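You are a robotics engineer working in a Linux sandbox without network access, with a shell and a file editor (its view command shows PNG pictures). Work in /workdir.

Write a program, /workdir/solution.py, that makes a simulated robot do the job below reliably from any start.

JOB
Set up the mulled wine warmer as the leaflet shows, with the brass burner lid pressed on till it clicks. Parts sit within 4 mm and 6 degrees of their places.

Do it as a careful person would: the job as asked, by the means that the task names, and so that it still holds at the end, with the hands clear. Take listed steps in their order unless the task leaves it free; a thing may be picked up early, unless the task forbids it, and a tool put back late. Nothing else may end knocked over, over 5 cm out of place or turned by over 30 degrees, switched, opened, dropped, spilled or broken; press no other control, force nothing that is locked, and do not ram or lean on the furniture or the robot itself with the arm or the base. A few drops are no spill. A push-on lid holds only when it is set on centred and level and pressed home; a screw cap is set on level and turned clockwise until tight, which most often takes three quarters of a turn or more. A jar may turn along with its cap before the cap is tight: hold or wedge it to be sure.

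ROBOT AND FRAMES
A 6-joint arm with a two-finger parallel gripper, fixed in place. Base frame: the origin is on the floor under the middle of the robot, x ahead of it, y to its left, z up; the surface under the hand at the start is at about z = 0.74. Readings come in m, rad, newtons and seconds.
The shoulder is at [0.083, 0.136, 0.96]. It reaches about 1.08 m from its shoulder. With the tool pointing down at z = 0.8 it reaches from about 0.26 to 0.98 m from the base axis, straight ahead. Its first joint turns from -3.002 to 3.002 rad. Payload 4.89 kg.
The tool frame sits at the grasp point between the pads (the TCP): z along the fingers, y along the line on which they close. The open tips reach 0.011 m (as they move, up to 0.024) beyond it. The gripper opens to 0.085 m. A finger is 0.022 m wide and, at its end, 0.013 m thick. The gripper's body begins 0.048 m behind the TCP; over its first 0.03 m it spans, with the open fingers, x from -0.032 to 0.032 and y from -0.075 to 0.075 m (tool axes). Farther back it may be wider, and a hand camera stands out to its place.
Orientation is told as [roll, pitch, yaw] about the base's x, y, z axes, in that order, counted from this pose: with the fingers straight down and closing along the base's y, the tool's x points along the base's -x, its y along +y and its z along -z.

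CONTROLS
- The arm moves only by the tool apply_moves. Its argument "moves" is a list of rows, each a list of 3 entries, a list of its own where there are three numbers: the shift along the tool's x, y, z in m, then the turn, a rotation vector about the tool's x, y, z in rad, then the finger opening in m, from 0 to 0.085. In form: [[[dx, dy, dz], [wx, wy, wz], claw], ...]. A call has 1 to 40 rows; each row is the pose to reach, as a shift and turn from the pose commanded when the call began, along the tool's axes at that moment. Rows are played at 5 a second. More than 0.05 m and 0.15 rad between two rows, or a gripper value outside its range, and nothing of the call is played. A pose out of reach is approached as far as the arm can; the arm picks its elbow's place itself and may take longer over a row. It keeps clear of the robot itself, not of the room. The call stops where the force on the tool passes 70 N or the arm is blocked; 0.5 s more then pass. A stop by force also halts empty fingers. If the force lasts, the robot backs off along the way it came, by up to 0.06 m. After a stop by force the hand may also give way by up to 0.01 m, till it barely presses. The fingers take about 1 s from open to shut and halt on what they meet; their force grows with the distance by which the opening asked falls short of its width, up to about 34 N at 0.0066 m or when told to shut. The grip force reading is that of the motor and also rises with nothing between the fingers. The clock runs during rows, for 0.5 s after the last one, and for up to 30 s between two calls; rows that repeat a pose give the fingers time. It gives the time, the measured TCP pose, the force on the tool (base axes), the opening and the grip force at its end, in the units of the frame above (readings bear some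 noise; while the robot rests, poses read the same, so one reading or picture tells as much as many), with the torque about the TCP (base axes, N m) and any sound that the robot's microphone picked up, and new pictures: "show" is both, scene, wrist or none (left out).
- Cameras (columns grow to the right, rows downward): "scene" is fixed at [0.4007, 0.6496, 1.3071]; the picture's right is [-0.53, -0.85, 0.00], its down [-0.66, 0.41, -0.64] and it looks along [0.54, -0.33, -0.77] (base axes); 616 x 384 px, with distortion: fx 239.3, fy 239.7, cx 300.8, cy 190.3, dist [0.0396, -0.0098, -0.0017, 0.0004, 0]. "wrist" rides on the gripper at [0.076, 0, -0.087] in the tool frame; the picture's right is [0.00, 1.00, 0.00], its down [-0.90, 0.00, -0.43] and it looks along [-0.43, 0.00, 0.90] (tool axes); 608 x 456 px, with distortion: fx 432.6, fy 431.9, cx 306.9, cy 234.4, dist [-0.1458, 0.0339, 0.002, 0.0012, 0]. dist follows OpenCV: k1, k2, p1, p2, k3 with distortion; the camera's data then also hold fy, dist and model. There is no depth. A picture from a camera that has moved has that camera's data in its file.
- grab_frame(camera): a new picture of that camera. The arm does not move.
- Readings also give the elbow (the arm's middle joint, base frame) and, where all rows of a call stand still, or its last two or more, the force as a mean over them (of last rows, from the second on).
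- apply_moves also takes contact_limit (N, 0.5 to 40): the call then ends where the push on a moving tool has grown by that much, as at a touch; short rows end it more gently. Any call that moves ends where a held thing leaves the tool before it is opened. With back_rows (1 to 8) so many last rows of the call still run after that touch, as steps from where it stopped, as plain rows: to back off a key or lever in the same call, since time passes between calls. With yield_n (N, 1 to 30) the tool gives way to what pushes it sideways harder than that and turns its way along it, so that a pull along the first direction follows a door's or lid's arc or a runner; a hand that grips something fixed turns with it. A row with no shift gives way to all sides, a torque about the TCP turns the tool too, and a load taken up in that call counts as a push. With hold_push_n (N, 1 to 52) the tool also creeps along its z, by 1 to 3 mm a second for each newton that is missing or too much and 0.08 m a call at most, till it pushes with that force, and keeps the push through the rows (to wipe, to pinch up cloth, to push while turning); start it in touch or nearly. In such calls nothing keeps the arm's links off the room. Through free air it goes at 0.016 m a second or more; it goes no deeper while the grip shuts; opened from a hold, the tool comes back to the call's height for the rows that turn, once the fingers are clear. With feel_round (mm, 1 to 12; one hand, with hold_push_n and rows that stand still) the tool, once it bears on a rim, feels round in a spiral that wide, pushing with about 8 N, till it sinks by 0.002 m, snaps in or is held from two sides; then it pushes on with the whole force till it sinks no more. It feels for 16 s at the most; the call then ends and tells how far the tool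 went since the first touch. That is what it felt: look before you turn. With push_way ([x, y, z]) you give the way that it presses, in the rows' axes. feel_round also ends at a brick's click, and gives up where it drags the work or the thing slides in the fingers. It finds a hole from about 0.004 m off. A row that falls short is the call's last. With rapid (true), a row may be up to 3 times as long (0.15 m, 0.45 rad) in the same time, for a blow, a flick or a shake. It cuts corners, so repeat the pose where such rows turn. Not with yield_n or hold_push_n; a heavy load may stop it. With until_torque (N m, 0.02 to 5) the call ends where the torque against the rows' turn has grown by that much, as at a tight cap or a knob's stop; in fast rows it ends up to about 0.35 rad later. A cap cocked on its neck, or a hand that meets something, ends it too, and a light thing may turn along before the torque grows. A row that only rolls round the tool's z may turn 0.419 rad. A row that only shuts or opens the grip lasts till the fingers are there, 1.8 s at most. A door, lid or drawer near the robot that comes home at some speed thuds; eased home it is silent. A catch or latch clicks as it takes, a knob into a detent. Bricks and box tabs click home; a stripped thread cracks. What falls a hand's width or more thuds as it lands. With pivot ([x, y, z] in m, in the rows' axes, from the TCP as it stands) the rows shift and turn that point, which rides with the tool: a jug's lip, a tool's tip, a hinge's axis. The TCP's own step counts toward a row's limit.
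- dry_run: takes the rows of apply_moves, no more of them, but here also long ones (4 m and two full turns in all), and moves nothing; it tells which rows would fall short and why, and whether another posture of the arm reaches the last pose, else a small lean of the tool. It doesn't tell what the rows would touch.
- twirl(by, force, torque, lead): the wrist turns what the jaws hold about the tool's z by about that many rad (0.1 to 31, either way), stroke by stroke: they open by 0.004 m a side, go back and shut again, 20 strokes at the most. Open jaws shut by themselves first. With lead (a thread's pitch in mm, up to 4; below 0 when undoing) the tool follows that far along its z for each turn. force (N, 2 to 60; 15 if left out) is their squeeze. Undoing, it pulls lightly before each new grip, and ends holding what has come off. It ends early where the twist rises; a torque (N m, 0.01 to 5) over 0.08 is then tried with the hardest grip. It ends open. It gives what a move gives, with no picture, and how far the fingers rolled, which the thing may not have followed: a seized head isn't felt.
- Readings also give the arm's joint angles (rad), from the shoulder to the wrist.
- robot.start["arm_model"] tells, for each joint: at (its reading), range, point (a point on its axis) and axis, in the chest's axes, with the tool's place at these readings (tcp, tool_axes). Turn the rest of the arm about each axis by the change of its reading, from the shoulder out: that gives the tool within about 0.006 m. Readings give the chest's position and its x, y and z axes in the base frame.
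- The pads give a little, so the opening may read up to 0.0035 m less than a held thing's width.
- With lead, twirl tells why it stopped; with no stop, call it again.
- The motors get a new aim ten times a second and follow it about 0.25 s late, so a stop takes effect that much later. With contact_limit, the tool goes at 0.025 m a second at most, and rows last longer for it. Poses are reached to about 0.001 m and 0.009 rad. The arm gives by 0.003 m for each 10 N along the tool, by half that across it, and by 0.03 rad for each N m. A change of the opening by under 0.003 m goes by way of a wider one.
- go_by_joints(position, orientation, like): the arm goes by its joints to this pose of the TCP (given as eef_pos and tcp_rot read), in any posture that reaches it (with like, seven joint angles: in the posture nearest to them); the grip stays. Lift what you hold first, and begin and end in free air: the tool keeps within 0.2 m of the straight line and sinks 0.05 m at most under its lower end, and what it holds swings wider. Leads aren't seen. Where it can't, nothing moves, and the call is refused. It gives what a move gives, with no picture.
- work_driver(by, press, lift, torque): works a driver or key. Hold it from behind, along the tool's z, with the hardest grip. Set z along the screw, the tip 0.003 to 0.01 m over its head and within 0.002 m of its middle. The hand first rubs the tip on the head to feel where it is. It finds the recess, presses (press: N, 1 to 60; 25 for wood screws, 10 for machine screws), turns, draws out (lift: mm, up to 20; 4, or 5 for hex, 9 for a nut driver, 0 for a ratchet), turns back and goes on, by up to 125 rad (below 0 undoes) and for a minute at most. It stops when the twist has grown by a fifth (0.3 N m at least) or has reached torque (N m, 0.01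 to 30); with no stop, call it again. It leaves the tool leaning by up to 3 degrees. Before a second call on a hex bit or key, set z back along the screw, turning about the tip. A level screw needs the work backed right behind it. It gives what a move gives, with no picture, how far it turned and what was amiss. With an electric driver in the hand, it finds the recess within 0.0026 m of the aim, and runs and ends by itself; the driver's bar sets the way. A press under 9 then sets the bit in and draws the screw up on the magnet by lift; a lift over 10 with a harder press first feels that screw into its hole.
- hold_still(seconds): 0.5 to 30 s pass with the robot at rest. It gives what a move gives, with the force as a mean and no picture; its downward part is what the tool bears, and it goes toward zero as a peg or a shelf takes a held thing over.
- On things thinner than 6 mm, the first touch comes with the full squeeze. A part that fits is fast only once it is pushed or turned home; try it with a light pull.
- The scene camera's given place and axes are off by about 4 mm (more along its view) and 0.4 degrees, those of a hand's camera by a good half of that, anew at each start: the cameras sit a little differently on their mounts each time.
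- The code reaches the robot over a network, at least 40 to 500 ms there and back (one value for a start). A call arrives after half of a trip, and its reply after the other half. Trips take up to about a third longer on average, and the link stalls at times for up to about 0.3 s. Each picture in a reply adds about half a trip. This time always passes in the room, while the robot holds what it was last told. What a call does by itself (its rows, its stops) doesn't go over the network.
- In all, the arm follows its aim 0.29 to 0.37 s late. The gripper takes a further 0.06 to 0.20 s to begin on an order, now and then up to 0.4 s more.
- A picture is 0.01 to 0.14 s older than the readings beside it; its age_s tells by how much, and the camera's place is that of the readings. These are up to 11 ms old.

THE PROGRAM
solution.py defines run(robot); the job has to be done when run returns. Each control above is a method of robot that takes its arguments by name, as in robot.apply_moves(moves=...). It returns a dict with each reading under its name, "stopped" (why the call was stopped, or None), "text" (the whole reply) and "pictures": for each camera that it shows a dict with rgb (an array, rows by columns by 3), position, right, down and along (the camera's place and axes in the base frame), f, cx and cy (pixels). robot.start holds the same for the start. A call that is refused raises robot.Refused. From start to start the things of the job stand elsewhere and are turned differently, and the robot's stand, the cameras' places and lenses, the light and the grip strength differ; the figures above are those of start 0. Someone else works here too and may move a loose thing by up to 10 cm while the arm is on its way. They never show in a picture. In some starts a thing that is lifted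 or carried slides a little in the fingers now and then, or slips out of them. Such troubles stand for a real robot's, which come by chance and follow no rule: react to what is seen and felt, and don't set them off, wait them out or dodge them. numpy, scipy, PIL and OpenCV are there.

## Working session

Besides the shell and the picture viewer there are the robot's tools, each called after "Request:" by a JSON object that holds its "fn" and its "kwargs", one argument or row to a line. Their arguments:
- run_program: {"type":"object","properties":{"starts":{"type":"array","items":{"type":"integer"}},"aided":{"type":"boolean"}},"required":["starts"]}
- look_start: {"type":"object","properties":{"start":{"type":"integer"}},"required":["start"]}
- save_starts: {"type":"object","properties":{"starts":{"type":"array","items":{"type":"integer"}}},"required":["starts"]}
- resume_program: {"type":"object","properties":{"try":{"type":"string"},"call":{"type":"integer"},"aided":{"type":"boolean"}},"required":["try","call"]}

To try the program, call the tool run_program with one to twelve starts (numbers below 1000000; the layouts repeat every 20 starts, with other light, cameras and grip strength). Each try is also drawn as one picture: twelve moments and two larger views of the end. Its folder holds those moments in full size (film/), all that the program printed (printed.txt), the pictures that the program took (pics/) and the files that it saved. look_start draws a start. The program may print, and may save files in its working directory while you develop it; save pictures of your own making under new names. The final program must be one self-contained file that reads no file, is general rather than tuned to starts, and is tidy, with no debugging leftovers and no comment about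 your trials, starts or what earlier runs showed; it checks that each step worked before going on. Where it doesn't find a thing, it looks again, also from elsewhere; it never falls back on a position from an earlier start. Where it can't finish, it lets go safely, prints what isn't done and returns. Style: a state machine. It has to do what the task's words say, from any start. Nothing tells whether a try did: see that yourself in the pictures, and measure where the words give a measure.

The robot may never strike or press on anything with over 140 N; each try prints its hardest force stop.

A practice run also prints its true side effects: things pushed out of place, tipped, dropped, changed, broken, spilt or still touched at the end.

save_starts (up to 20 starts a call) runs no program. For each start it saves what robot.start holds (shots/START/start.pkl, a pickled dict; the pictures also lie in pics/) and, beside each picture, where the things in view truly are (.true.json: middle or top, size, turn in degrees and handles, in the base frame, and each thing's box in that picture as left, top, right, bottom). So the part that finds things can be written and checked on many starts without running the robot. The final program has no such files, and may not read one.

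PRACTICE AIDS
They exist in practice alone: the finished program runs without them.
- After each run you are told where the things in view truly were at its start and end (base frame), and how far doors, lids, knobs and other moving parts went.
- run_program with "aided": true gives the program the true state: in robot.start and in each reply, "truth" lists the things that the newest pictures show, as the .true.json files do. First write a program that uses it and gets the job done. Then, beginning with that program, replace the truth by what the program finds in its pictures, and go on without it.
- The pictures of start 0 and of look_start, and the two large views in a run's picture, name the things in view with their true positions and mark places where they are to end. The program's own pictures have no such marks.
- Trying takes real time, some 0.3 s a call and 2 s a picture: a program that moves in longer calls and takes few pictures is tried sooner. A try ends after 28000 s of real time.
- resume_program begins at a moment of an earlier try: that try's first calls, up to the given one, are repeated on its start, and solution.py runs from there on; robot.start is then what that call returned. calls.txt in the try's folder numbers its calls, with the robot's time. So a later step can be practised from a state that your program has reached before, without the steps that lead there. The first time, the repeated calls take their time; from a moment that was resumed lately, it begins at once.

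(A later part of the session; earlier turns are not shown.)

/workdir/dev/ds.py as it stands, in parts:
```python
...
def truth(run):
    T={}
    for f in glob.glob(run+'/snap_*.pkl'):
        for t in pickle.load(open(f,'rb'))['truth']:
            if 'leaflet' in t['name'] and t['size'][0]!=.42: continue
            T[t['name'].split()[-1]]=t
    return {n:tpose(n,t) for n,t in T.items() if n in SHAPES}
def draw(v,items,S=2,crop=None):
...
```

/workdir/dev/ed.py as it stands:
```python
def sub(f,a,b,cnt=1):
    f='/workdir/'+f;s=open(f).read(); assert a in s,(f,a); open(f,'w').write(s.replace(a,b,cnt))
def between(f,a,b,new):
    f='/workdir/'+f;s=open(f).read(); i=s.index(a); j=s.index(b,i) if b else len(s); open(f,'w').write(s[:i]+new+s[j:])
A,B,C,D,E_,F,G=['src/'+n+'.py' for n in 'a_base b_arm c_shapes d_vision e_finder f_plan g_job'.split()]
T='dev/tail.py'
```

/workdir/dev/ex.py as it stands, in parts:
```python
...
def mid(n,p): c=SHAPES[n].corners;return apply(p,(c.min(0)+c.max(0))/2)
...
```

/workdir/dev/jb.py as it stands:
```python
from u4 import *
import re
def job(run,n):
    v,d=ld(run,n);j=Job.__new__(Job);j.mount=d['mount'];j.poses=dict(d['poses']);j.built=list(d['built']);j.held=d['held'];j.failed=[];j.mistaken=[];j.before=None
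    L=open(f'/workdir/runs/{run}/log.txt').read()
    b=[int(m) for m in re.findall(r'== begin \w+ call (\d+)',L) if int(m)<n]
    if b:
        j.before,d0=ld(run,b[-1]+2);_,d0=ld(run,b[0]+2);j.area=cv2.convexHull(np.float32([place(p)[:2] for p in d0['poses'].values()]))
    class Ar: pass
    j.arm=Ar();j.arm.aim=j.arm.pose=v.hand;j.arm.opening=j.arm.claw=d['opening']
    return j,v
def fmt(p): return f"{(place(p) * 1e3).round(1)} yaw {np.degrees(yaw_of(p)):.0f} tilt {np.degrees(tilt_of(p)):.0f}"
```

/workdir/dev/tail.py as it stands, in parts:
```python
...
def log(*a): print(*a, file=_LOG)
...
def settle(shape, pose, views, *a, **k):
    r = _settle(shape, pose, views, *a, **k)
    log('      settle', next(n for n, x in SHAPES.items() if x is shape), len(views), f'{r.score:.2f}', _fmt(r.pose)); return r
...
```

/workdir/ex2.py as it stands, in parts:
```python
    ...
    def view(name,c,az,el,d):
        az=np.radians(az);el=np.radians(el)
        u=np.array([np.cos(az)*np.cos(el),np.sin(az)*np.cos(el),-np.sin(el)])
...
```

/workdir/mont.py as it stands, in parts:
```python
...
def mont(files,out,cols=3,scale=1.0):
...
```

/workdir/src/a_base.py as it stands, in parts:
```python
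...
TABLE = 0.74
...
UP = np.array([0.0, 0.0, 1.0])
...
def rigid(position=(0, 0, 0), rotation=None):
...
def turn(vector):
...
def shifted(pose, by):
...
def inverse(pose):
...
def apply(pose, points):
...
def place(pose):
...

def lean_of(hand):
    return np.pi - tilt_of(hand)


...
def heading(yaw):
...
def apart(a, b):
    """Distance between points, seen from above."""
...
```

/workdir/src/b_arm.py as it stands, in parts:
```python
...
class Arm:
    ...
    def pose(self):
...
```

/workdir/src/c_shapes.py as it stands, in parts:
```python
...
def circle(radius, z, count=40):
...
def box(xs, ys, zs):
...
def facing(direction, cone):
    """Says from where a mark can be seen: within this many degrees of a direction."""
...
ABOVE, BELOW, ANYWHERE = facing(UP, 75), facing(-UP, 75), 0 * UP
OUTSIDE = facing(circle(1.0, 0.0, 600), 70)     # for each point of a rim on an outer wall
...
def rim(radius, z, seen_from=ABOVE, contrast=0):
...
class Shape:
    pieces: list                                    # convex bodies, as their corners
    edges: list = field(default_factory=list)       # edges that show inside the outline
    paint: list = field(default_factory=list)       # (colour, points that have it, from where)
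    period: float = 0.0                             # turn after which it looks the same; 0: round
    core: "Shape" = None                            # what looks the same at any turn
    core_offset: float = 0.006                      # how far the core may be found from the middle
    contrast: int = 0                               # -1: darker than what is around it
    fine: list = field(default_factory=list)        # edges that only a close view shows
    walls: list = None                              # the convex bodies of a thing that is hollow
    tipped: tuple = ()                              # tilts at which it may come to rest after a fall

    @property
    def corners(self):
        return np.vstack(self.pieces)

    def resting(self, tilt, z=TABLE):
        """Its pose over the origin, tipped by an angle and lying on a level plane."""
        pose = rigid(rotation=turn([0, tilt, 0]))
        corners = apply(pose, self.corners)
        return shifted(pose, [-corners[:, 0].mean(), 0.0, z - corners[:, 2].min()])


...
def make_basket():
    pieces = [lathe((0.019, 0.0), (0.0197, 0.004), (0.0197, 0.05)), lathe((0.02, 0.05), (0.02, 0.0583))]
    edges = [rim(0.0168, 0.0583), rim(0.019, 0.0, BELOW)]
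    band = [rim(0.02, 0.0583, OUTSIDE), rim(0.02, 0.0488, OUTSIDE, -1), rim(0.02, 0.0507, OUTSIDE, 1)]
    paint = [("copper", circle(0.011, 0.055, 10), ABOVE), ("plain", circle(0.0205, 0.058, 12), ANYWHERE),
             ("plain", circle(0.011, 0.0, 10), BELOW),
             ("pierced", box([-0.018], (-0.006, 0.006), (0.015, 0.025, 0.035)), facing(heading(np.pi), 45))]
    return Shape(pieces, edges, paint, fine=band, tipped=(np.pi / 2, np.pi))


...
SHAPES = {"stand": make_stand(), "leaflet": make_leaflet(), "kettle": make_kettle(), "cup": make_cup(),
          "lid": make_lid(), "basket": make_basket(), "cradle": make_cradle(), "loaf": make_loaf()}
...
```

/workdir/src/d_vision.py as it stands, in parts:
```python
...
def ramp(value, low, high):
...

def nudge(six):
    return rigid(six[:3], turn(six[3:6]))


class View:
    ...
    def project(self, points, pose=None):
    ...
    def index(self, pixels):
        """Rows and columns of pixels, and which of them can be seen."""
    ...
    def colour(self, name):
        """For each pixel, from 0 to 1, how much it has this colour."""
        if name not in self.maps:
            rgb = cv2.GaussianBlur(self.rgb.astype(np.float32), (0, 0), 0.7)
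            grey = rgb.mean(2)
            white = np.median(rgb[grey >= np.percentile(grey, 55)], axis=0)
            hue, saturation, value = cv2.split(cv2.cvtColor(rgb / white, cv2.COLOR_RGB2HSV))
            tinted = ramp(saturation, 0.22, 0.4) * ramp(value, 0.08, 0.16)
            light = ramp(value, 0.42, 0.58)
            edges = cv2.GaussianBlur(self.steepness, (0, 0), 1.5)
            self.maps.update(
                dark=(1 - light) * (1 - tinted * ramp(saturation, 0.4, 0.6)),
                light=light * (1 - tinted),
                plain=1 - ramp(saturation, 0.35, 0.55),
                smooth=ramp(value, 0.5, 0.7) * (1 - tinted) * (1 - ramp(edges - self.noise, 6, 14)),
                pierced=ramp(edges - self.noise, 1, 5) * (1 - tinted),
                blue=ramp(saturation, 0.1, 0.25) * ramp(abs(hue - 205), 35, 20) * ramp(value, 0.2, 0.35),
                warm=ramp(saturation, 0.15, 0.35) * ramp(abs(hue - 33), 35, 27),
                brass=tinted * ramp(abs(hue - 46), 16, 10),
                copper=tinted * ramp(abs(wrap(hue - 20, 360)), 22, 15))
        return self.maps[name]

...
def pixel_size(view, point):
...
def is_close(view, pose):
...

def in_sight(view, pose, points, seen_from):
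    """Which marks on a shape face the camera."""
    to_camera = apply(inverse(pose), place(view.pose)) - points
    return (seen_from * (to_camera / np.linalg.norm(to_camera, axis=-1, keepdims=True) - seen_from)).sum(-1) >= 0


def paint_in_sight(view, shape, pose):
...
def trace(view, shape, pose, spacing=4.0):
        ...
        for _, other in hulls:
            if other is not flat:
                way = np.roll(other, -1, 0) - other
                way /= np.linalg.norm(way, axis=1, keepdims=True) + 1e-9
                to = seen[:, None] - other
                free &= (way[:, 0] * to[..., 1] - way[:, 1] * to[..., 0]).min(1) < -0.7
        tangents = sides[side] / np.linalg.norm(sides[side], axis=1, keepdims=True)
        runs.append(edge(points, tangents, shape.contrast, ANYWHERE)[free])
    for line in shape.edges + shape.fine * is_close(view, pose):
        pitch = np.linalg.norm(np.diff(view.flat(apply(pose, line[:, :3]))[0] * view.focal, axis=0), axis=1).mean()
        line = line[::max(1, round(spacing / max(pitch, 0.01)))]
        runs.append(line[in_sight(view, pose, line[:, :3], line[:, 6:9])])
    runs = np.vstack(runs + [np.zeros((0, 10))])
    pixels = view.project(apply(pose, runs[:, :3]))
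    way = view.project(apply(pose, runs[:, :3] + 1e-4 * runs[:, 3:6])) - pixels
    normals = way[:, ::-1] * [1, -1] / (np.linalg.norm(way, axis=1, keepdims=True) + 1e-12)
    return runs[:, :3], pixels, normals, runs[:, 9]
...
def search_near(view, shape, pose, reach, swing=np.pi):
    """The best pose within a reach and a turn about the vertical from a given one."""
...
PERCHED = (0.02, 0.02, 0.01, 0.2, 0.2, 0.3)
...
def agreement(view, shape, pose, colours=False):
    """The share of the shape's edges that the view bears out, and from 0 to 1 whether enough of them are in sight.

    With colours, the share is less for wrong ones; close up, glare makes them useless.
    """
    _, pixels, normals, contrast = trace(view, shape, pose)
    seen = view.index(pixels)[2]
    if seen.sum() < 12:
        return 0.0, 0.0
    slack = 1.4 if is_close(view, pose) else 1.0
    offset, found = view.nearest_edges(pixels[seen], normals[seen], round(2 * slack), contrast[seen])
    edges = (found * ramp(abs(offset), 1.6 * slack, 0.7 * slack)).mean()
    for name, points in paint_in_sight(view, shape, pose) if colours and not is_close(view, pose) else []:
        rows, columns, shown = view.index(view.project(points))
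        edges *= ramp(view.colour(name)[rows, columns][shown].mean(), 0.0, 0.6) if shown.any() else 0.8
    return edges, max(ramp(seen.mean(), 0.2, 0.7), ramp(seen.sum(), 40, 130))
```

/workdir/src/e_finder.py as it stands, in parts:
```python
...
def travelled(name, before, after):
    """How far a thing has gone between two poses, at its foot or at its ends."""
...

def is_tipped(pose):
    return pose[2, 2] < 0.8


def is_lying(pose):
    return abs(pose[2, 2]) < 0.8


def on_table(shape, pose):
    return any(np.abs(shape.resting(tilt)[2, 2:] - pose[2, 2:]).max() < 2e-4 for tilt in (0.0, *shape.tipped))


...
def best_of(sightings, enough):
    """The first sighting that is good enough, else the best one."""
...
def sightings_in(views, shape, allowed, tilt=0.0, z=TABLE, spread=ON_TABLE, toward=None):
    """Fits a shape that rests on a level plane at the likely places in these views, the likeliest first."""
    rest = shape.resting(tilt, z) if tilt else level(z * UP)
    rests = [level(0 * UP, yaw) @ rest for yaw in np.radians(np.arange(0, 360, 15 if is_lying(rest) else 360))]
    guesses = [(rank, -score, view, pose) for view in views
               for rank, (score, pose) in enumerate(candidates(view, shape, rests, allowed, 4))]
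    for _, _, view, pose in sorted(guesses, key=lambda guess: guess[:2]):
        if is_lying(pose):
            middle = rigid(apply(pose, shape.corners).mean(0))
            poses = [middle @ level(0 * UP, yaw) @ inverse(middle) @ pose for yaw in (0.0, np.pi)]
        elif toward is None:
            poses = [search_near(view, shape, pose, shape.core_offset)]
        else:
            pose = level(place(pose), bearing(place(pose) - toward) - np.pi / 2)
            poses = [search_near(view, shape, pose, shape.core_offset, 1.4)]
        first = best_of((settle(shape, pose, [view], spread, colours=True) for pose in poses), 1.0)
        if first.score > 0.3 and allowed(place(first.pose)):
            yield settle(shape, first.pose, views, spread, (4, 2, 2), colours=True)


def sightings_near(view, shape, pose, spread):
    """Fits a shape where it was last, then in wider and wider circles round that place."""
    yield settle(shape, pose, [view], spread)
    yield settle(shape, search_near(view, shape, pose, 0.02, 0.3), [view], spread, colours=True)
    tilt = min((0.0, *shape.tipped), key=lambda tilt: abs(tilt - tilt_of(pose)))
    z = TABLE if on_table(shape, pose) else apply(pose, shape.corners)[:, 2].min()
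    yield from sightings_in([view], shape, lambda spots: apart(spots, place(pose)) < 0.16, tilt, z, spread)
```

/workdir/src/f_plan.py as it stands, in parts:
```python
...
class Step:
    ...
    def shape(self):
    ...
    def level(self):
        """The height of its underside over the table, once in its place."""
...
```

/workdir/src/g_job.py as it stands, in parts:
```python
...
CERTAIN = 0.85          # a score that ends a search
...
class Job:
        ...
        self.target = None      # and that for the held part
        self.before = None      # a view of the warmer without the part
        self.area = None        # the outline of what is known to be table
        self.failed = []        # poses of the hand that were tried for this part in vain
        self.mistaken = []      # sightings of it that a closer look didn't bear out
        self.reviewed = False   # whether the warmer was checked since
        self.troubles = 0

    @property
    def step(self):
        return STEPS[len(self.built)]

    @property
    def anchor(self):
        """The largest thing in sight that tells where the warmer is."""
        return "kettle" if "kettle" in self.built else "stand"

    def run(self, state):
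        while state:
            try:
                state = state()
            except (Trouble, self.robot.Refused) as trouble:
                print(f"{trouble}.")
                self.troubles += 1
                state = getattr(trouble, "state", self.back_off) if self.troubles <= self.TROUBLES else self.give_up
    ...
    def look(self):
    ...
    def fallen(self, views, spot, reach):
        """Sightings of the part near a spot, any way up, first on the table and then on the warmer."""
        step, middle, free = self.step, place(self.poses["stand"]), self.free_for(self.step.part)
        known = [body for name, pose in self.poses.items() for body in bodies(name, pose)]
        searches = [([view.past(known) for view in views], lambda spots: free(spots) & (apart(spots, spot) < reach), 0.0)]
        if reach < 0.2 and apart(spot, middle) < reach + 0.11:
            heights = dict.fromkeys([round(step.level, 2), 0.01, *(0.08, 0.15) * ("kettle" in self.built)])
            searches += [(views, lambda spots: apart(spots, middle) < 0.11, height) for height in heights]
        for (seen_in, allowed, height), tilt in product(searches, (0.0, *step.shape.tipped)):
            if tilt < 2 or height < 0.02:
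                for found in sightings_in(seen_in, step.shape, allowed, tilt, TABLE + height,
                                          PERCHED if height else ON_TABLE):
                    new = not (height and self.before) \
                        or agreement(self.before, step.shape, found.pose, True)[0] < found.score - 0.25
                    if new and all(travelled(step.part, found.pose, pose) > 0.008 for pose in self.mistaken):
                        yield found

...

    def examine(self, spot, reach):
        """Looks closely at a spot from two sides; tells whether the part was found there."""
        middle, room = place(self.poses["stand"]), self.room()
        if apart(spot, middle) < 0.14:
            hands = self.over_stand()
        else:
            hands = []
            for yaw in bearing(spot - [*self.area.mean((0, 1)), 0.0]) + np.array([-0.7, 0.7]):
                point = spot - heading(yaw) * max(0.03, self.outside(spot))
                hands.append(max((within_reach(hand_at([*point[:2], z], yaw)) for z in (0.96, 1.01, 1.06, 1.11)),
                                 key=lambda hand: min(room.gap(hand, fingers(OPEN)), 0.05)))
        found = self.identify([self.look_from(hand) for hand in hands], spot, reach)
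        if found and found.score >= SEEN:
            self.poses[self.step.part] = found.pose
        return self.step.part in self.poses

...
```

```bash
cd /workdir/dev && cat > u7.py <<'E'
from ex import *
def lying(n,t):
    sh=SHAPES[n];best=None
    return [rigid(t['centre'])@level(0*UP,np.radians(t['yaw'])+y)@rigid(rotation=turn([0,np.pi/2,0]))@rigid([0,0,-.029]) for y in (np.pi/2,-np.pi/2)]
ims=[]
for run,n in [('025_start56',291),('025_start56',293),('023_start10',248),('023_start10',250),('023_start8',295),('023_start8',297),('022_start3',119),('023_start9',207)]:
    v,d=ld(run,n);t=v.truth['basket'];sh=SHAPES['basket']
    c=[rigid(t['centre'])@level(0*UP,y)@rigid(rotation=turn([0,np.pi/2,0]))@rigid([0,0,-.029]) for y in np.radians(np.arange(0,360,10))]
    f=best_of((settle(sh,p,[v]) for p in c),1.)
    print(run,n,round(f.score,2),agreement(v,sh,f.pose,True),fmt(f.pose),t['yaw'],(1e3*(mid('basket',f.pose)-t['centre'])).round(1))
    ims.append(cv2.resize(draw(v,[(sh,f.pose)],3,14),(400,400)))
mont(ims,'/workdir/pics/a.png',4)
E
python3 u7.py
```

```text
025_start56 291 0.72 (np.float32(0.722615), np.float32(1.0)) [697.5  63.2 760. ] yaw -97 tilt 90 -6.0 [0.1 0.3 0. ]
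025_start56 293 0.64 (np.float32(0.6359686), np.float32(1.0)) [697.3  63.1 760. ] yaw -96 tilt 90 -6.0 [ 0.2  0.1 -0. ]
023_start10 248 0.61 (np.float32(0.0), np.float32(1.0)) [ 427.2 -619.6  760. ] yaw 33 tilt 90 122.0 [-1.2 -1.  -0. ]
023_start10 250 0.76 (np.float32(0.76371884), np.float32(1.0)) [ 428.  -619.3  760. ] yaw 32 tilt 90 122.0 [-0.4 -0.6  0. ]
023_start8 295 0.72 (np.float32(0.72468793), np.float32(1.0)) [ 473.5 -686.3  760. ] yaw 121 tilt 90 30.0 [ 0.7 -0.2  0. ]
023_start8 297 0.56 (np.float32(0.5604351), np.float32(1.0)) [ 473.3 -686.8  760. ] yaw 120 tilt 90 30.0 [ 0.6 -0.7  0. ]
022_start3 119 0.77 (np.float32(0.7730106), np.float32(1.0)) [ 640.4 -191.6  760. ] yaw 125 tilt 90 -146.0 [0.6 1.2 0. ]
023_start9 207 0.85 (np.float32(0.8472526), np.float32(1.0)) [ 352.3 -794.   760. ] yaw 109 tilt 90 -162.0 [-0.   0.7 -0. ]
```

View /workdir/pics/a.png

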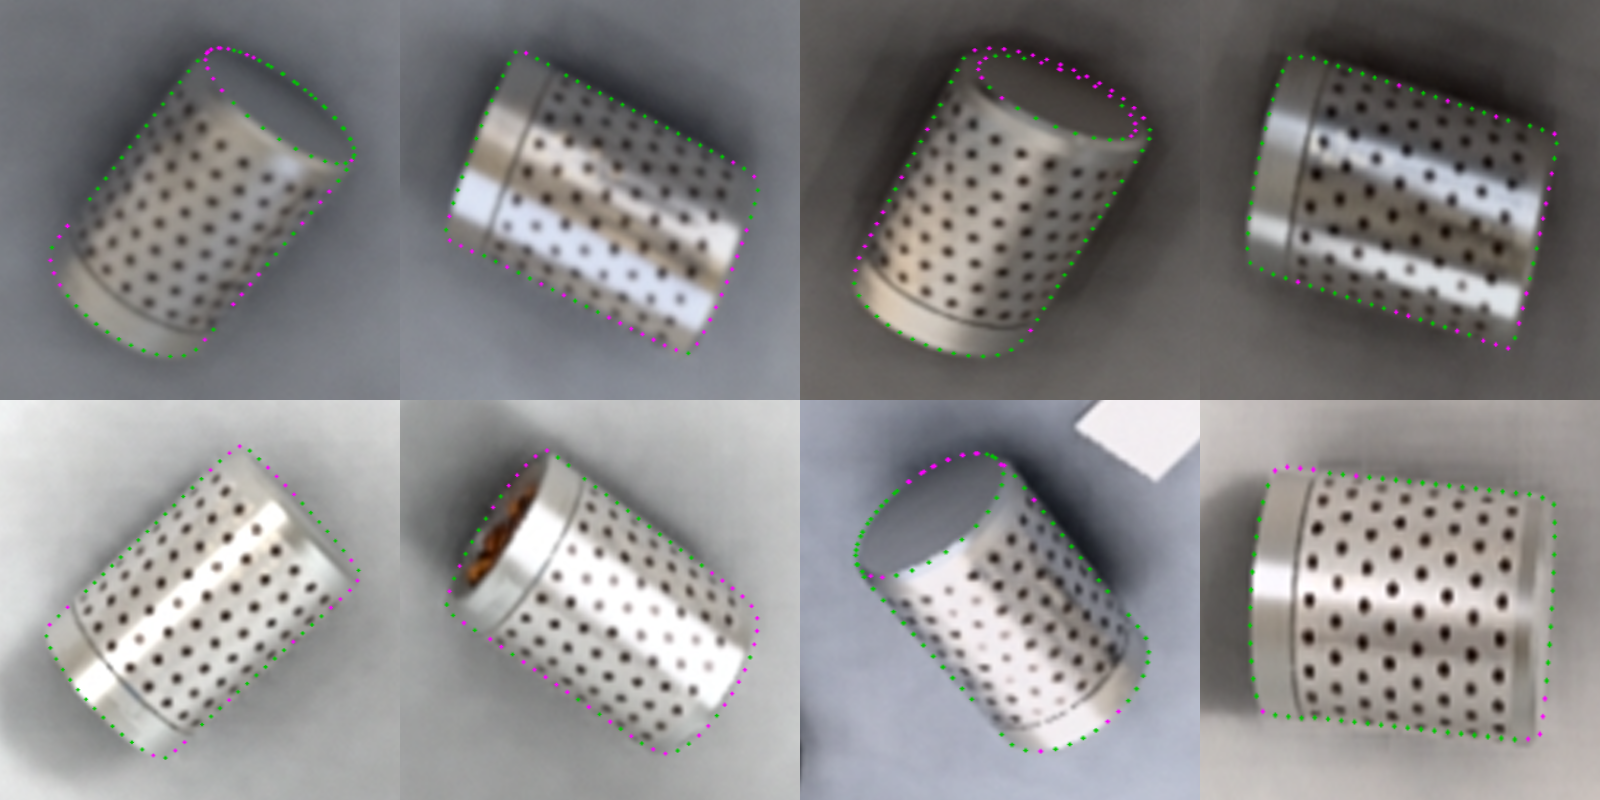

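```bash
cd /workdir/dev && cat > u8.py <<'E'
from ex import *
def dots(v,s=1.1,b=3.5):
    g=np.log(cv2.GaussianBlur(v.rgb.astype(np.float32).mean(2),(0,0),s)+20)
    xx,yy,xy=[cv2.Sobel(g,cv2.CV_32F,*o)/4 for o in ((2,0),(0,2),(1,1))]
    e=np.maximum((xx+yy)/2-np.hypot((xx-yy)/2,xy),0)
    return cv2.GaussianBlur(e,(0,0),b)
ims=[]
for run,n in [('025_start56',291),('025_start56',303),('025_start56',344),('023_start10',248),('023_start8',297),('023_start10',302)]:
    v,d=ld(run,n);m=dots(v);t=v.truth['basket'];r,c,_=v.index(v.project(np.array([t['centre']])+[0,0,.015]))
    print(run,n,'px %.2f'%(1e3*pixel_size(v,np.array(t['centre']))),'median %.4f p99 %.4f at %.4f'%(np.median(m),np.percentile(m,99),m[r,c][0]))
    ims+=[cv2.resize(x,None,fx=.66,fy=.66) for x in (v.rgb[:,:,::-1],cv2.applyColorMap(np.uint8(np.clip(m/.004,0,1)*255),cv2.COLORMAP_JET))]
mont(ims,'/workdir/pics/a.png',4)
E
python3 u8.py
```

```text
025_start56 291 px 0.74 median 0.0001 p99 0.0056 at 0.0063
025_start56 303 px 1.25 median 0.0001 p99 0.0054 at 0.0052
025_start56 344 px 0.42 median 0.0001 p99 0.0059 at 0.0022
023_start10 248 px 0.74 median 0.0001 p99 0.0062 at 0.0073
023_start8 297 px 0.73 median 0.0001 p99 0.0048 at 0.0081
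023_start10 302 px 0.80 median 0.0001 p99 0.0057 at 0.0084
```

View /workdir/pics/a.png

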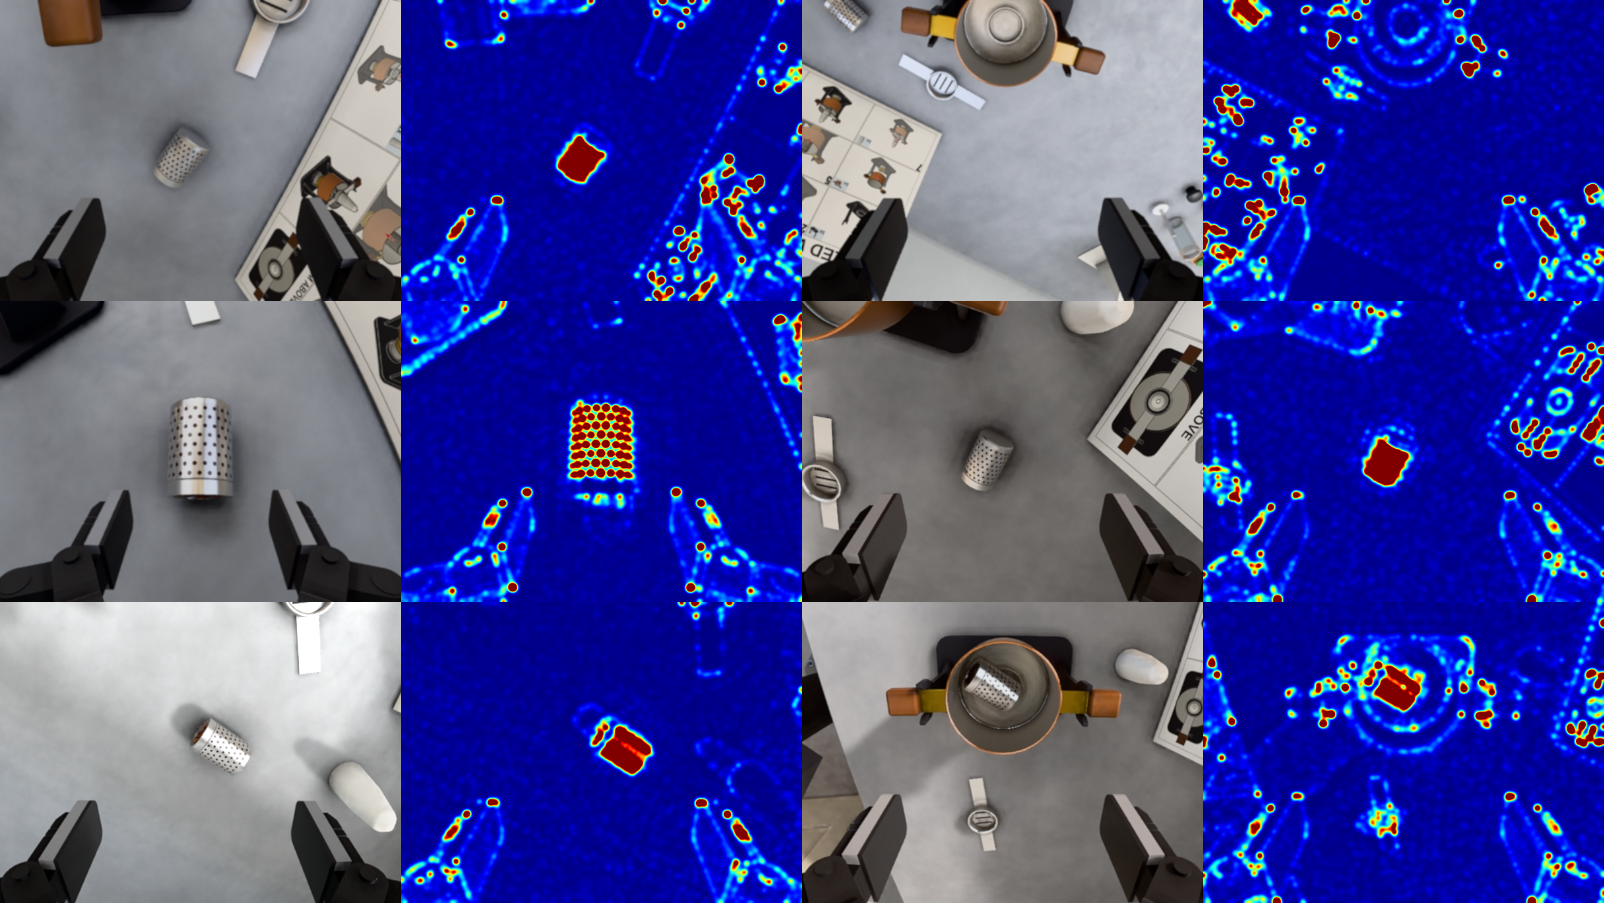

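```bash
cd /workdir/dev && cat > /tmp/e.py <<'E'
exec(open('/workdir/dev/ed.py').read())
sub(D,'''            edges = cv2.GaussianBlur(self.steepness, (0, 0), 1.5)
''','''            edges = cv2.GaussianBlur(self.steepness, (0, 0), 1.5)
            pierced = ramp(dottedness(grey), 0.001, 0.003)
''')
sub(D,'''                pierced=ramp(edges - self.noise, 1, 5) * (1 - tinted),
''','''                pierced=pierced * (1 - tinted),
                unpierced=1 - pierced,
''')
sub(D,'''def nudge(six):''','''def dottedness(grey):
    """For each pixel, how thick small dark dots lie around it."""
    shade = np.log(cv2.GaussianBlur(grey, (0, 0), 0.85) + 20)
    xx, yy, xy = (cv2.Sobel(shade, cv2.CV_32F, *order) / 4 for order in ((2, 0), (0, 2), (1, 1)))
    return cv2.GaussianBlur(np.maximum((xx + yy) / 2 - np.hypot((xx - yy) / 2, xy), 0), (0, 0), 3.5)


def nudge(six):''')
sub(D,'''def in_sight(view, pose, points, seen_from):''','''def shows_fine(view, pose):
    """Whether a view tells fine lines round a thing's wall apart."""
    ray = place(pose) - place(view.pose)
    return bool(pixel_size(view, place(pose)) * np.linalg.norm(ray) < 0.0009 * np.linalg.norm(np.cross(ray, pose[:3, 2])))


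def in_sight(view, pose, points, seen_from):''')
sub(D,'shape.fine * is_close(view, pose)','shape.fine * (is_close(view, pose) or shows_fine(view, pose))')
between(C,'''             ("pierced", box([-0.018]''','''    return Shape(pieces, edges, paint, fine=band''','''             ("pierced", box([-0.016], (-0.013, 0.0, 0.013), (0.011, 0.027, 0.043)), side),
             ("unpierced", np.vstack([box([0.0], (-0.028, 0.028), (0.015, 0.04)),
                                      box([-0.018], (-0.008, 0.008), (-0.003, 0.056))]), side)]
''')
sub(C,'''    paint = [("copper", circle(0.011, 0.055, 10), ABOVE)''','''    side = facing(heading(np.pi), 50)
    paint = [("copper", circle(0.011, 0.055, 10), ABOVE)''')
E
python3 /tmp/e.py; (python3 ex.py "02[023]*" odd all basket > /tmp/o1 2>&1 & python3 ex.py "02[45]*" odd all basket > /tmp/o2 2>&1; wait); cat /tmp/o1 /tmp/o2
```

```text
ok  020_start0 172 basket tilt 90 z 0.76 | 0.65 e [-0. -0. -0.] dtilt -0 29s
BAD 020_start4 131 basket tilt 80 z 0.845 | 0.41 e [-16. -18. -65.] dtilt 97 29s
ok  022_start3 119 basket tilt 90 z 0.76 | 0.64 e [0. 1. 0.] dtilt -0 17s
ok  023_start10 248 basket tilt 90 z 0.76 | 0.55 e [-0. -0.  0.] dtilt -0 23s
BAD 023_start10 302 basket tilt 75 z 0.843 | 0.48 e [ -1.  -5. -20.] dtilt 16 31s
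BAD 023_start8 266 basket tilt 90 z 0.76 | 0.52 e [0. 0. 0.] dtilt 0 12s
BAD 023_start8 295 basket tilt 90 z 0.76 | 0.52 e [ 1. -0.  0.] dtilt 0 12s
BAD 023_start9 207 basket tilt 90 z 0.76 | 0.55 e [-0.  0. -0.] dtilt -0 14s
ok  025_start56 291 basket tilt 90 z 0.76 | 0.58 e [ 0.  0. -0.] dtilt 0 19s
```

```bash
cd /workdir/dev && cat > u7.py <<'E'
from ex import *
ims=[];sh=SHAPES['basket'];prof=[]
for run,n in [('025_start56',291),('025_start56',293),('023_start10',248),('023_start10',250),('023_start8',295),('023_start8',297),('025_start56',344),('023_start9',207)]:
    v,d=ld(run,n);t=v.truth['basket']
    c=[rigid(t['centre'])@level(0*UP,np.radians(t['yaw'])+y)@rigid(rotation=turn([0,np.pi/2,0]))@rigid([0,0,-.029]) for y in (-np.pi/2,np.pi/2)]
    f=best_of((settle(sh,p,[v],colours=True) for p in c),1.)
    zs=np.arange(-0.003,.062,.0005);g=v.rgb.astype(np.float32).mean(2)
    pts=np.array([[[-.02*np.cos(a),.02*np.sin(a),z] for z in zs] for a in np.linspace(-.7,.7,21)]);px=v.project(apply(f.pose,pts)).astype(np.float32)
    p=cv2.remap(g,px,None,cv2.INTER_CUBIC).mean(0);k=(zs>.047)&(zs<.054)
    print(run,n,round(f.score,2),'edges %.2f'%agreement(v,sh,f.pose)[0],'line at',zs[k][p[k].argmin()].round(4),[(a,round(float(v.colour(a)[v.index(v.project(q))[:2]].mean()),2)) for a,q in paint_in_sight(v,sh,f.pose)])
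    ims.append(cv2.resize(draw(v,[(sh,f.pose)],3,14),(400,400)))
mont(ims,'/workdir/pics/a.png',4)
E
python3 u7.py
```

```text
025_start56 291 0.61 edges 0.61 line at 0.05 [('plain', 1.0), ('plain', 1.0), ('pierced', 1.0), ('unpierced', 1.0)]
025_start56 293 0.52 edges 0.52 line at 0.0495 [('plain', 1.0), ('pierced', 1.0), ('unpierced', 1.0)]
023_start10 248 0.47 edges 0.47 line at 0.0495 [('plain', 1.0), ('plain', 1.0), ('pierced', 1.0), ('unpierced', 1.0)]
023_start10 250 0.6 edges 0.60 line at 0.0495 [('plain', 1.0), ('pierced', 1.0), ('unpierced', 1.0)]
023_start8 295 0.6 edges 0.60 line at 0.05 [('plain', 1.0), ('pierced', 1.0), ('unpierced', 1.0)]
023_start8 297 0.51 edges 0.51 line at 0.052 [('plain', 1.0), ('pierced', 0.99), ('unpierced', 0.67)]
025_start56 344 0.51 edges 0.51 line at 0.052 [('plain', 1.0), ('pierced', 0.94), ('unpierced', 1.0)]
023_start9 207 0.68 edges 0.68 line at 0.05 [('plain', 1.0), ('pierced', 1.0), ('unpierced', 1.0)]
```

View /workdir/pics/a.png

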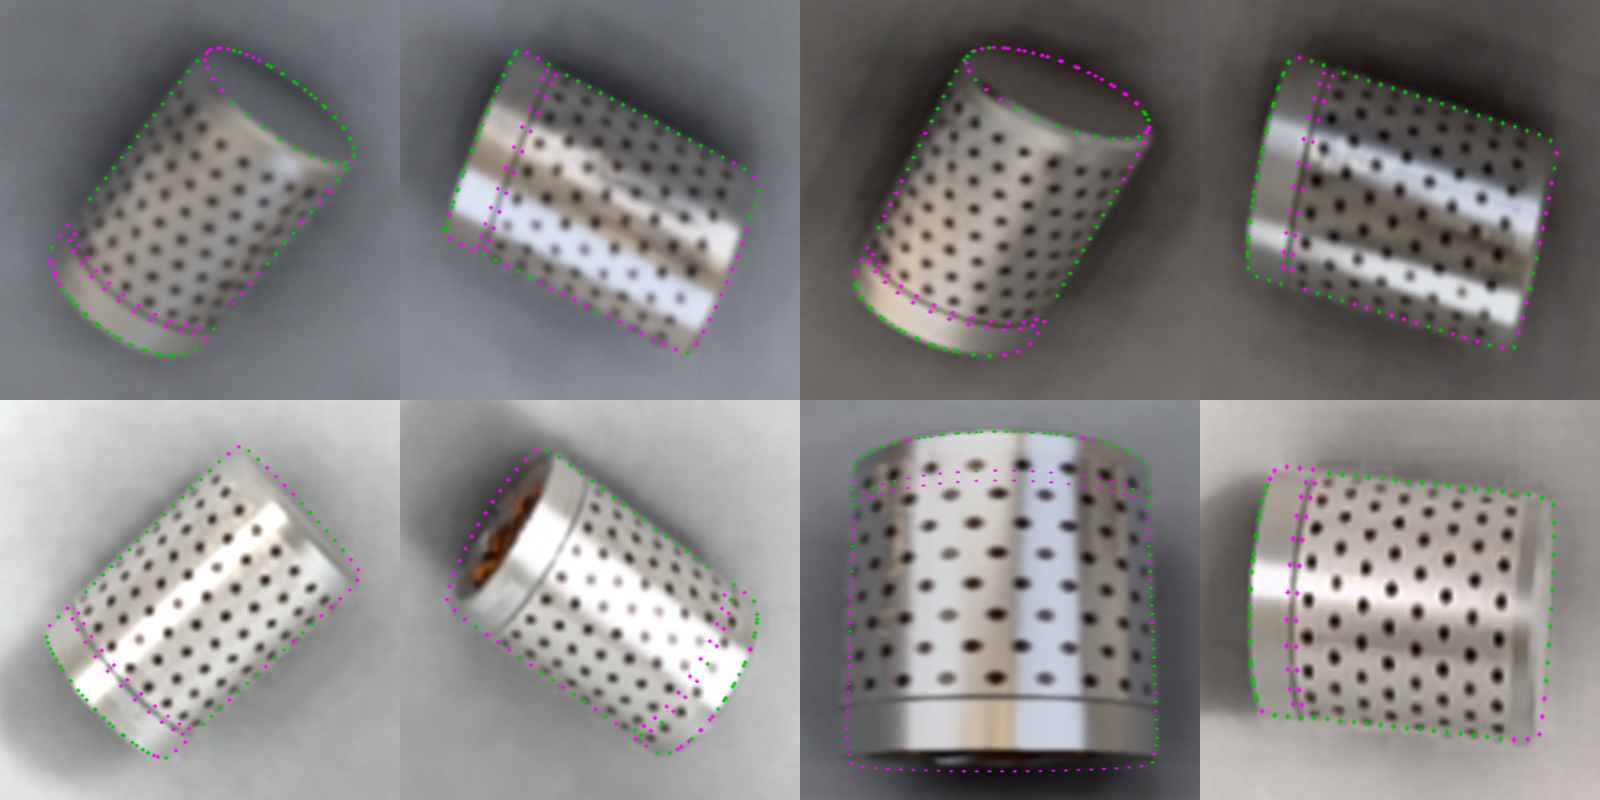

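```bash
cd /workdir/dev && cat > u9.py <<'E'
from ex import *
ims=[];sh=SHAPES['basket']
for run in ['024_start40','024_start41','024_start43','024_start48','024_start52','024_start55']:
    L=open(f'/workdir/runs/{run}/log.txt').read()
    n=int(re.findall(r'#(\d+) look[^#]*?HELD basket',L)[1]);v,d=ld(run,n);p=v.hand@d['held']
    im=draw(v,[(sh,p)],2,10);ims.append(cv2.resize(im,None,fx=500/im.shape[1],fy=500/im.shape[1])[:420]);print(run,agreement(v,sh,p))
mont(ims,'/workdir/pics/a.png',3)
E
python3 u9.py
```

```text
024_start40 (np.float32(0.8231258), np.float32(1.0))
024_start41 (np.float32(0.24736291), np.float32(1.0))
024_start43 (np.float32(0.7143792), np.float32(1.0))
024_start48 (np.float32(0.7311035), np.float32(1.0))
024_start52 (np.float32(0.62342787), np.float32(1.0))
024_start55 (np.float32(0.627229), np.float32(1.0))
```

View /workdir/pics/a.png

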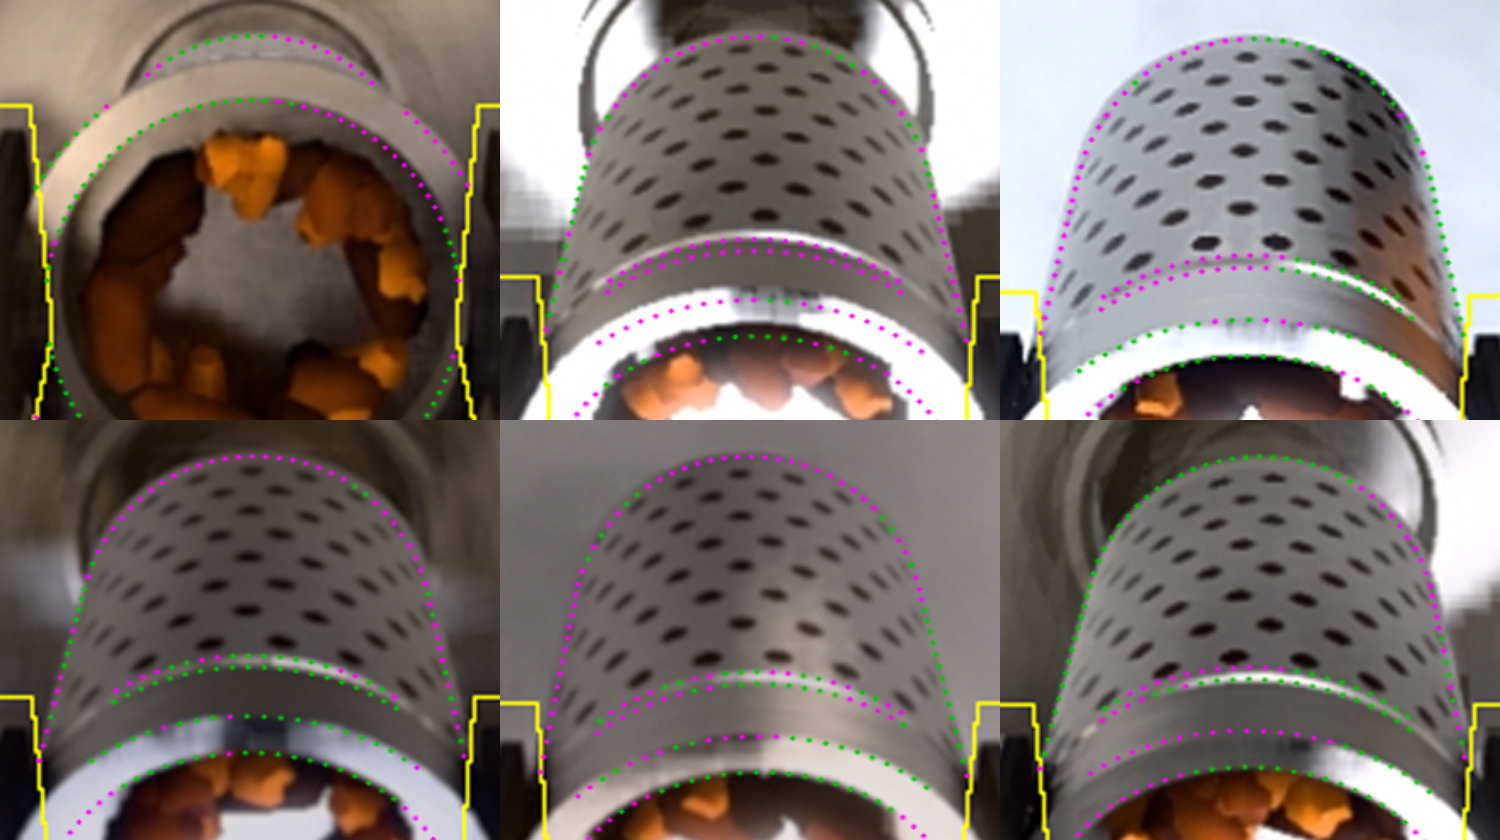

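```bash
cd /workdir/dev && cat > /tmp/e.py <<'E'
exec(open('/workdir/dev/ed.py').read())
between(D,'def shows_fine','def in_sight','')
sub(D,'shape.fine * (is_close(view, pose) or shows_fine(view, pose))','(shape.lying if is_lying(pose) else shape.fine * is_close(view, pose))')
sub(C,'''    walls: list = None  ''','''    lying: list = field(default_factory=list)       # edges that show when it lies on its side
    walls: list = None  ''')
sub(C,'''    side = facing(heading(np.pi), 50)
''','''    seam = [rim(0.02, 0.049, OUTSIDE, 1), rim(0.02, 0.0506, OUTSIDE, -1)]
    side = facing(heading(np.pi), 50)
''')
sub(C,'paint, fine=band, tipped','paint, fine=band, lying=seam, tipped')
between(E_,'def is_tipped','def on_table','')
sub(A,'''def lean_of(hand):''','''def is_tipped(pose):
    return pose[2, 2] < 0.5


def is_lying(pose):
    return abs(pose[2, 2]) < 0.5


def lean_of(hand):''')
E
python3 /tmp/e.py; python3 u7.py; (python3 ex.py "02[023]*" odd all basket > /tmp/o1 2>&1 & python3 ex.py "02[45]*" odd all basket > /tmp/o2 2>&1; wait); cat /tmp/o1 /tmp/o2
```

```text
025_start56 291 0.7 edges 0.70 line at 0.05 [('plain', 1.0), ('plain', 1.0), ('pierced', 1.0), ('unpierced', 1.0)]
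025_start56 293 0.61 edges 0.61 line at 0.0495 [('plain', 1.0), ('pierced', 1.0), ('unpierced', 1.0)]
023_start10 248 0.53 edges 0.53 line at 0.0495 [('plain', 1.0), ('plain', 1.0), ('pierced', 1.0), ('unpierced', 1.0)]
023_start10 250 0.65 edges 0.65 line at 0.0495 [('plain', 1.0), ('pierced', 1.0), ('unpierced', 1.0)]
023_start8 295 0.77 edges 0.77 line at 0.05 [('plain', 1.0), ('pierced', 1.0), ('unpierced', 1.0)]
023_start8 297 0.62 edges 0.62 line at 0.05 [('plain', 1.0), ('pierced', 1.0), ('unpierced', 1.0)]
025_start56 344 0.55 edges 0.55 line at 0.0495 [('plain', 1.0), ('pierced', 0.8), ('unpierced', 1.0)]
023_start9 207 0.88 edges 0.88 line at 0.0495 [('plain', 1.0), ('pierced', 1.0), ('unpierced', 1.0)]
ok  020_start0 172 basket tilt 90 z 0.76 | 0.65 e [-0. -1.  1.] dtilt -0 26s
BAD 020_start4 131 basket tilt 80 z 0.845 | 0.50 e [ 2.  0. -9.] dtilt 4 23s
ok  022_start3 119 basket tilt 90 z 0.76 | 0.63 e [0. 1. 0.] dtilt -0 13s
ok  023_start10 248 basket tilt 90 z 0.76 | 0.62 e [-0. -0.  0.] dtilt -0 19s
BAD 023_start10 302 basket tilt 75 z 0.843 | 0.48 e [ 2. -6.  4.] dtilt 21 28s
ok  023_start8 266 basket tilt 90 z 0.76 | 0.67 e [0. 0. 0.] dtilt 0 7s
BAD 023_start8 295 basket tilt 90 z 0.76 | 0.51 e [ 3.  1. -0.] dtilt 0 7s
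ok  023_start9 207 basket tilt 90 z 0.76 | 0.69 e [-0.  0.  0.] dtilt -0 7s
ok  025_start56 291 basket tilt 90 z 0.76 | 0.67 e [ 0.  0. -0.] dtilt 0 15s
```

```bash
cd /workdir/dev && cat > /tmp/e.py <<'E'
exec(open('/workdir/dev/ed.py').read())
sub(C,'''    @property
    def corners(self):
        return np.vstack(self.pieces)
''','''    @property
    def corners(self):
        return np.vstack(self.pieces)

    def swung(self, pose, rotation):
        """A pose turned about the shape's middle."""
        middle = rigid(apply(pose, self.corners[:, 2].max() / 2 * UP))
        return middle @ rigid(rotation=turn(rotation)) @ inverse(middle) @ pose
''')
between(E_,'''        if is_lying(pose):
            middle''','''        elif toward is None''','''        if is_lying(pose):
            poses = [search_near(view, shape, shape.swung(pose, (end + by) * UP), shape.core_offset)
                     for end in (0.0, np.pi) for by in (0.0, -0.13, 0.13)]
''')
sub(E_,'''def sightings_near(''','''def sightings_askew(views, shape, pose):
    """Fits a shape that is tilted from a pose, this way and that."""
    for tilt, way in [(0.0, 0.0), *product((0.25, 0.5, 0.8), np.arange(8) * np.pi / 4)]:
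        guess = shape.swung(pose, tilt * heading(way))
        guess = shifted(guess, (shape.bottom(pose) - shape.bottom(guess)) * UP)
        found = settle(shape, guess, views, PERCHED, (12, 8, 5, 3, 2, 2), colours=True)
        if shape.bottom(found.pose) > TABLE - 0.003:
            yield found


def sightings_near(''')
sub(E_,"else apply(pose, shape.corners)[:, 2].min()","else shape.bottom(pose)")
sub(C,'''    def swung(self''','''    def bottom(self, pose):
        return apply(pose, self.corners)[:, 2].min()

    def swung(self''')
between(G,'''                    new = not (height and self.before)''','''    def examine(self''','''                    if self.is_new(found):
                        yield found

    def is_new(self, found):
        """Whether a sighting is neither a look of the warmer itself nor a known mistake."""
        step = self.step
        if self.before and not on_table(step.shape, found.pose) \\
                and agreement(self.before, step.shape, found.pose, True)[0] > found.score - 0.25:
            return False
        return all(travelled(step.part, found.pose, pose) > 0.008 for pose in self.mistaken)

    def identify(self, views, spot, reach):
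        """The best sighting of the part near a spot; where none is certain, it may be leaning on something."""
        sightings = []
        for found in self.fallen(views, spot, reach):
            if found.score >= CERTAIN:
                return found
            sightings.append(found)
        sightings.sort(key=lambda found: -found.score)
        askew = (tilted for found in sightings[:3] for tilted in sightings_askew(views, self.step.shape, found.pose))
        tilted = best_of(filter(self.is_new, askew), CERTAIN)
        return tilted if tilted and tilted.score > sightings[0].score + 0.08 else best_of(sightings, 0.0)

''')
sub(G,"lambda spots: apart(spots, middle) < 0.11, height)","lambda spots: apart(spots, middle) < 0.14, height)")
sub(G,"apart(spot, middle) < reach + 0.11:","apart(spot, middle) < reach + 0.14:")
sub(D,'''    edges = (found * ramp(abs(offset), 1.6 * slack, 0.7 * slack)).mean()
''','''    edges = (found * ramp(abs(offset), 1.6 * slack, 0.7 * slack)).mean()
    if shape.lying and is_lying(pose):
        edges /= 0.8
''')
sub(C,"# edges that show when it lies on its side","# edges that show when it lies, and mirrors the table at its outline")
E
python3 /tmp/e.py; (python3 ex.py "02[03]*" odd all > /tmp/o1 2>&1 & python3 ex.py "02[245]*" odd all > /tmp/o2 2>&1; wait); cat /tmp/o1 /tmp/o2
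```

```text
ok  020_start0 172 basket tilt 90 z 0.76 | 0.84 e [-0. -0.  1.] dtilt -0 44s
BAD 020_start4 131 basket tilt 80 z 0.845 | 0.74 e [ 2.  2. -7.] dtilt -1 40s
BAD 023_start1 327 cradle tilt 147 z 0.895 | 0.25 e [  -6.   68. -135.] dtilt -146 35s
ok  023_start10 248 basket tilt 90 z 0.76 | 0.77 e [-0. -0.  0.] dtilt -0 36s
BAD 023_start10 302 basket tilt 75 z 0.843 | 0.67 e [ 0. -0. -6.] dtilt 26 39s
ok  023_start11 199 kettle tilt 6 z 0.789 | 0.72 e [-0.  0.  0.] dtilt -0 12s
ok  023_start7 374 loaf tilt 94 z 0.76 | 1.00 e [0. 0. 0.] dtilt -1 7s
ok  023_start8 119 lid tilt 14 z 0.792 | 0.94 e [1. 1. 1.] dtilt -1 1s
ok  023_start8 266 basket tilt 90 z 0.76 | 0.84 e [0. 0. 0.] dtilt 0 14s
ok  023_start8 295 basket tilt 90 z 0.76 | 0.84 e [ 1. -0.  0.] dtilt 1 21s
ok  023_start8 427 loaf tilt 94 z 0.76 | 1.00 e [1. 1. 0.] dtilt -1 7s
ok  023_start8 458 loaf tilt 93 z 0.76 | 1.00 e [1. 1. 0.] dtilt 0 8s
ok  023_start8 486 loaf tilt 93 z 0.76 | 1.00 e [0. 1. 0.] dtilt 0 7s
ok  023_start9 207 basket tilt 90 z 0.76 | 0.87 e [-0.  0.  0.] dtilt 0 9s
ok  022_start3 119 basket tilt 90 z 0.76 | 0.79 e [0. 1. 0.] dtilt -0 26s
ok  024_start51 99 lid tilt 11 z 0.756 | 0.81 e [ 0. -1.  1.] dtilt 1 7s
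ok  025_start56 97 lid tilt 18 z 0.759 | 0.84 e [ 0. -0. -2.] dtilt 1 9s
ok  025_start56 291 basket tilt 90 z 0.76 | 0.84 e [0. 0. 0.] dtilt 0 27s
BAD 025_start57 35 cup tilt 18 z 0.763 | 0.75 e [ 3. -3. -6.] dtilt -18 18s
ok  025_start59 84 lid tilt 43 z 0.777 | 0.90 e [-0. -1.  1.] dtilt 1 2s
ok  025_start60 123 kettle tilt 30 z 0.805 | 0.85 e [ 1. -1.  0.] dtilt 1 23s
ok  025_start60 354 loaf tilt 94 z 0.76 | 0.98 e [0. 0. 0.] dtilt -1 7s
ok  025_start61 354 cradle tilt 11 z 0.909 | 0.86 e [-0. -0.  1.] dtilt 0 30s
```

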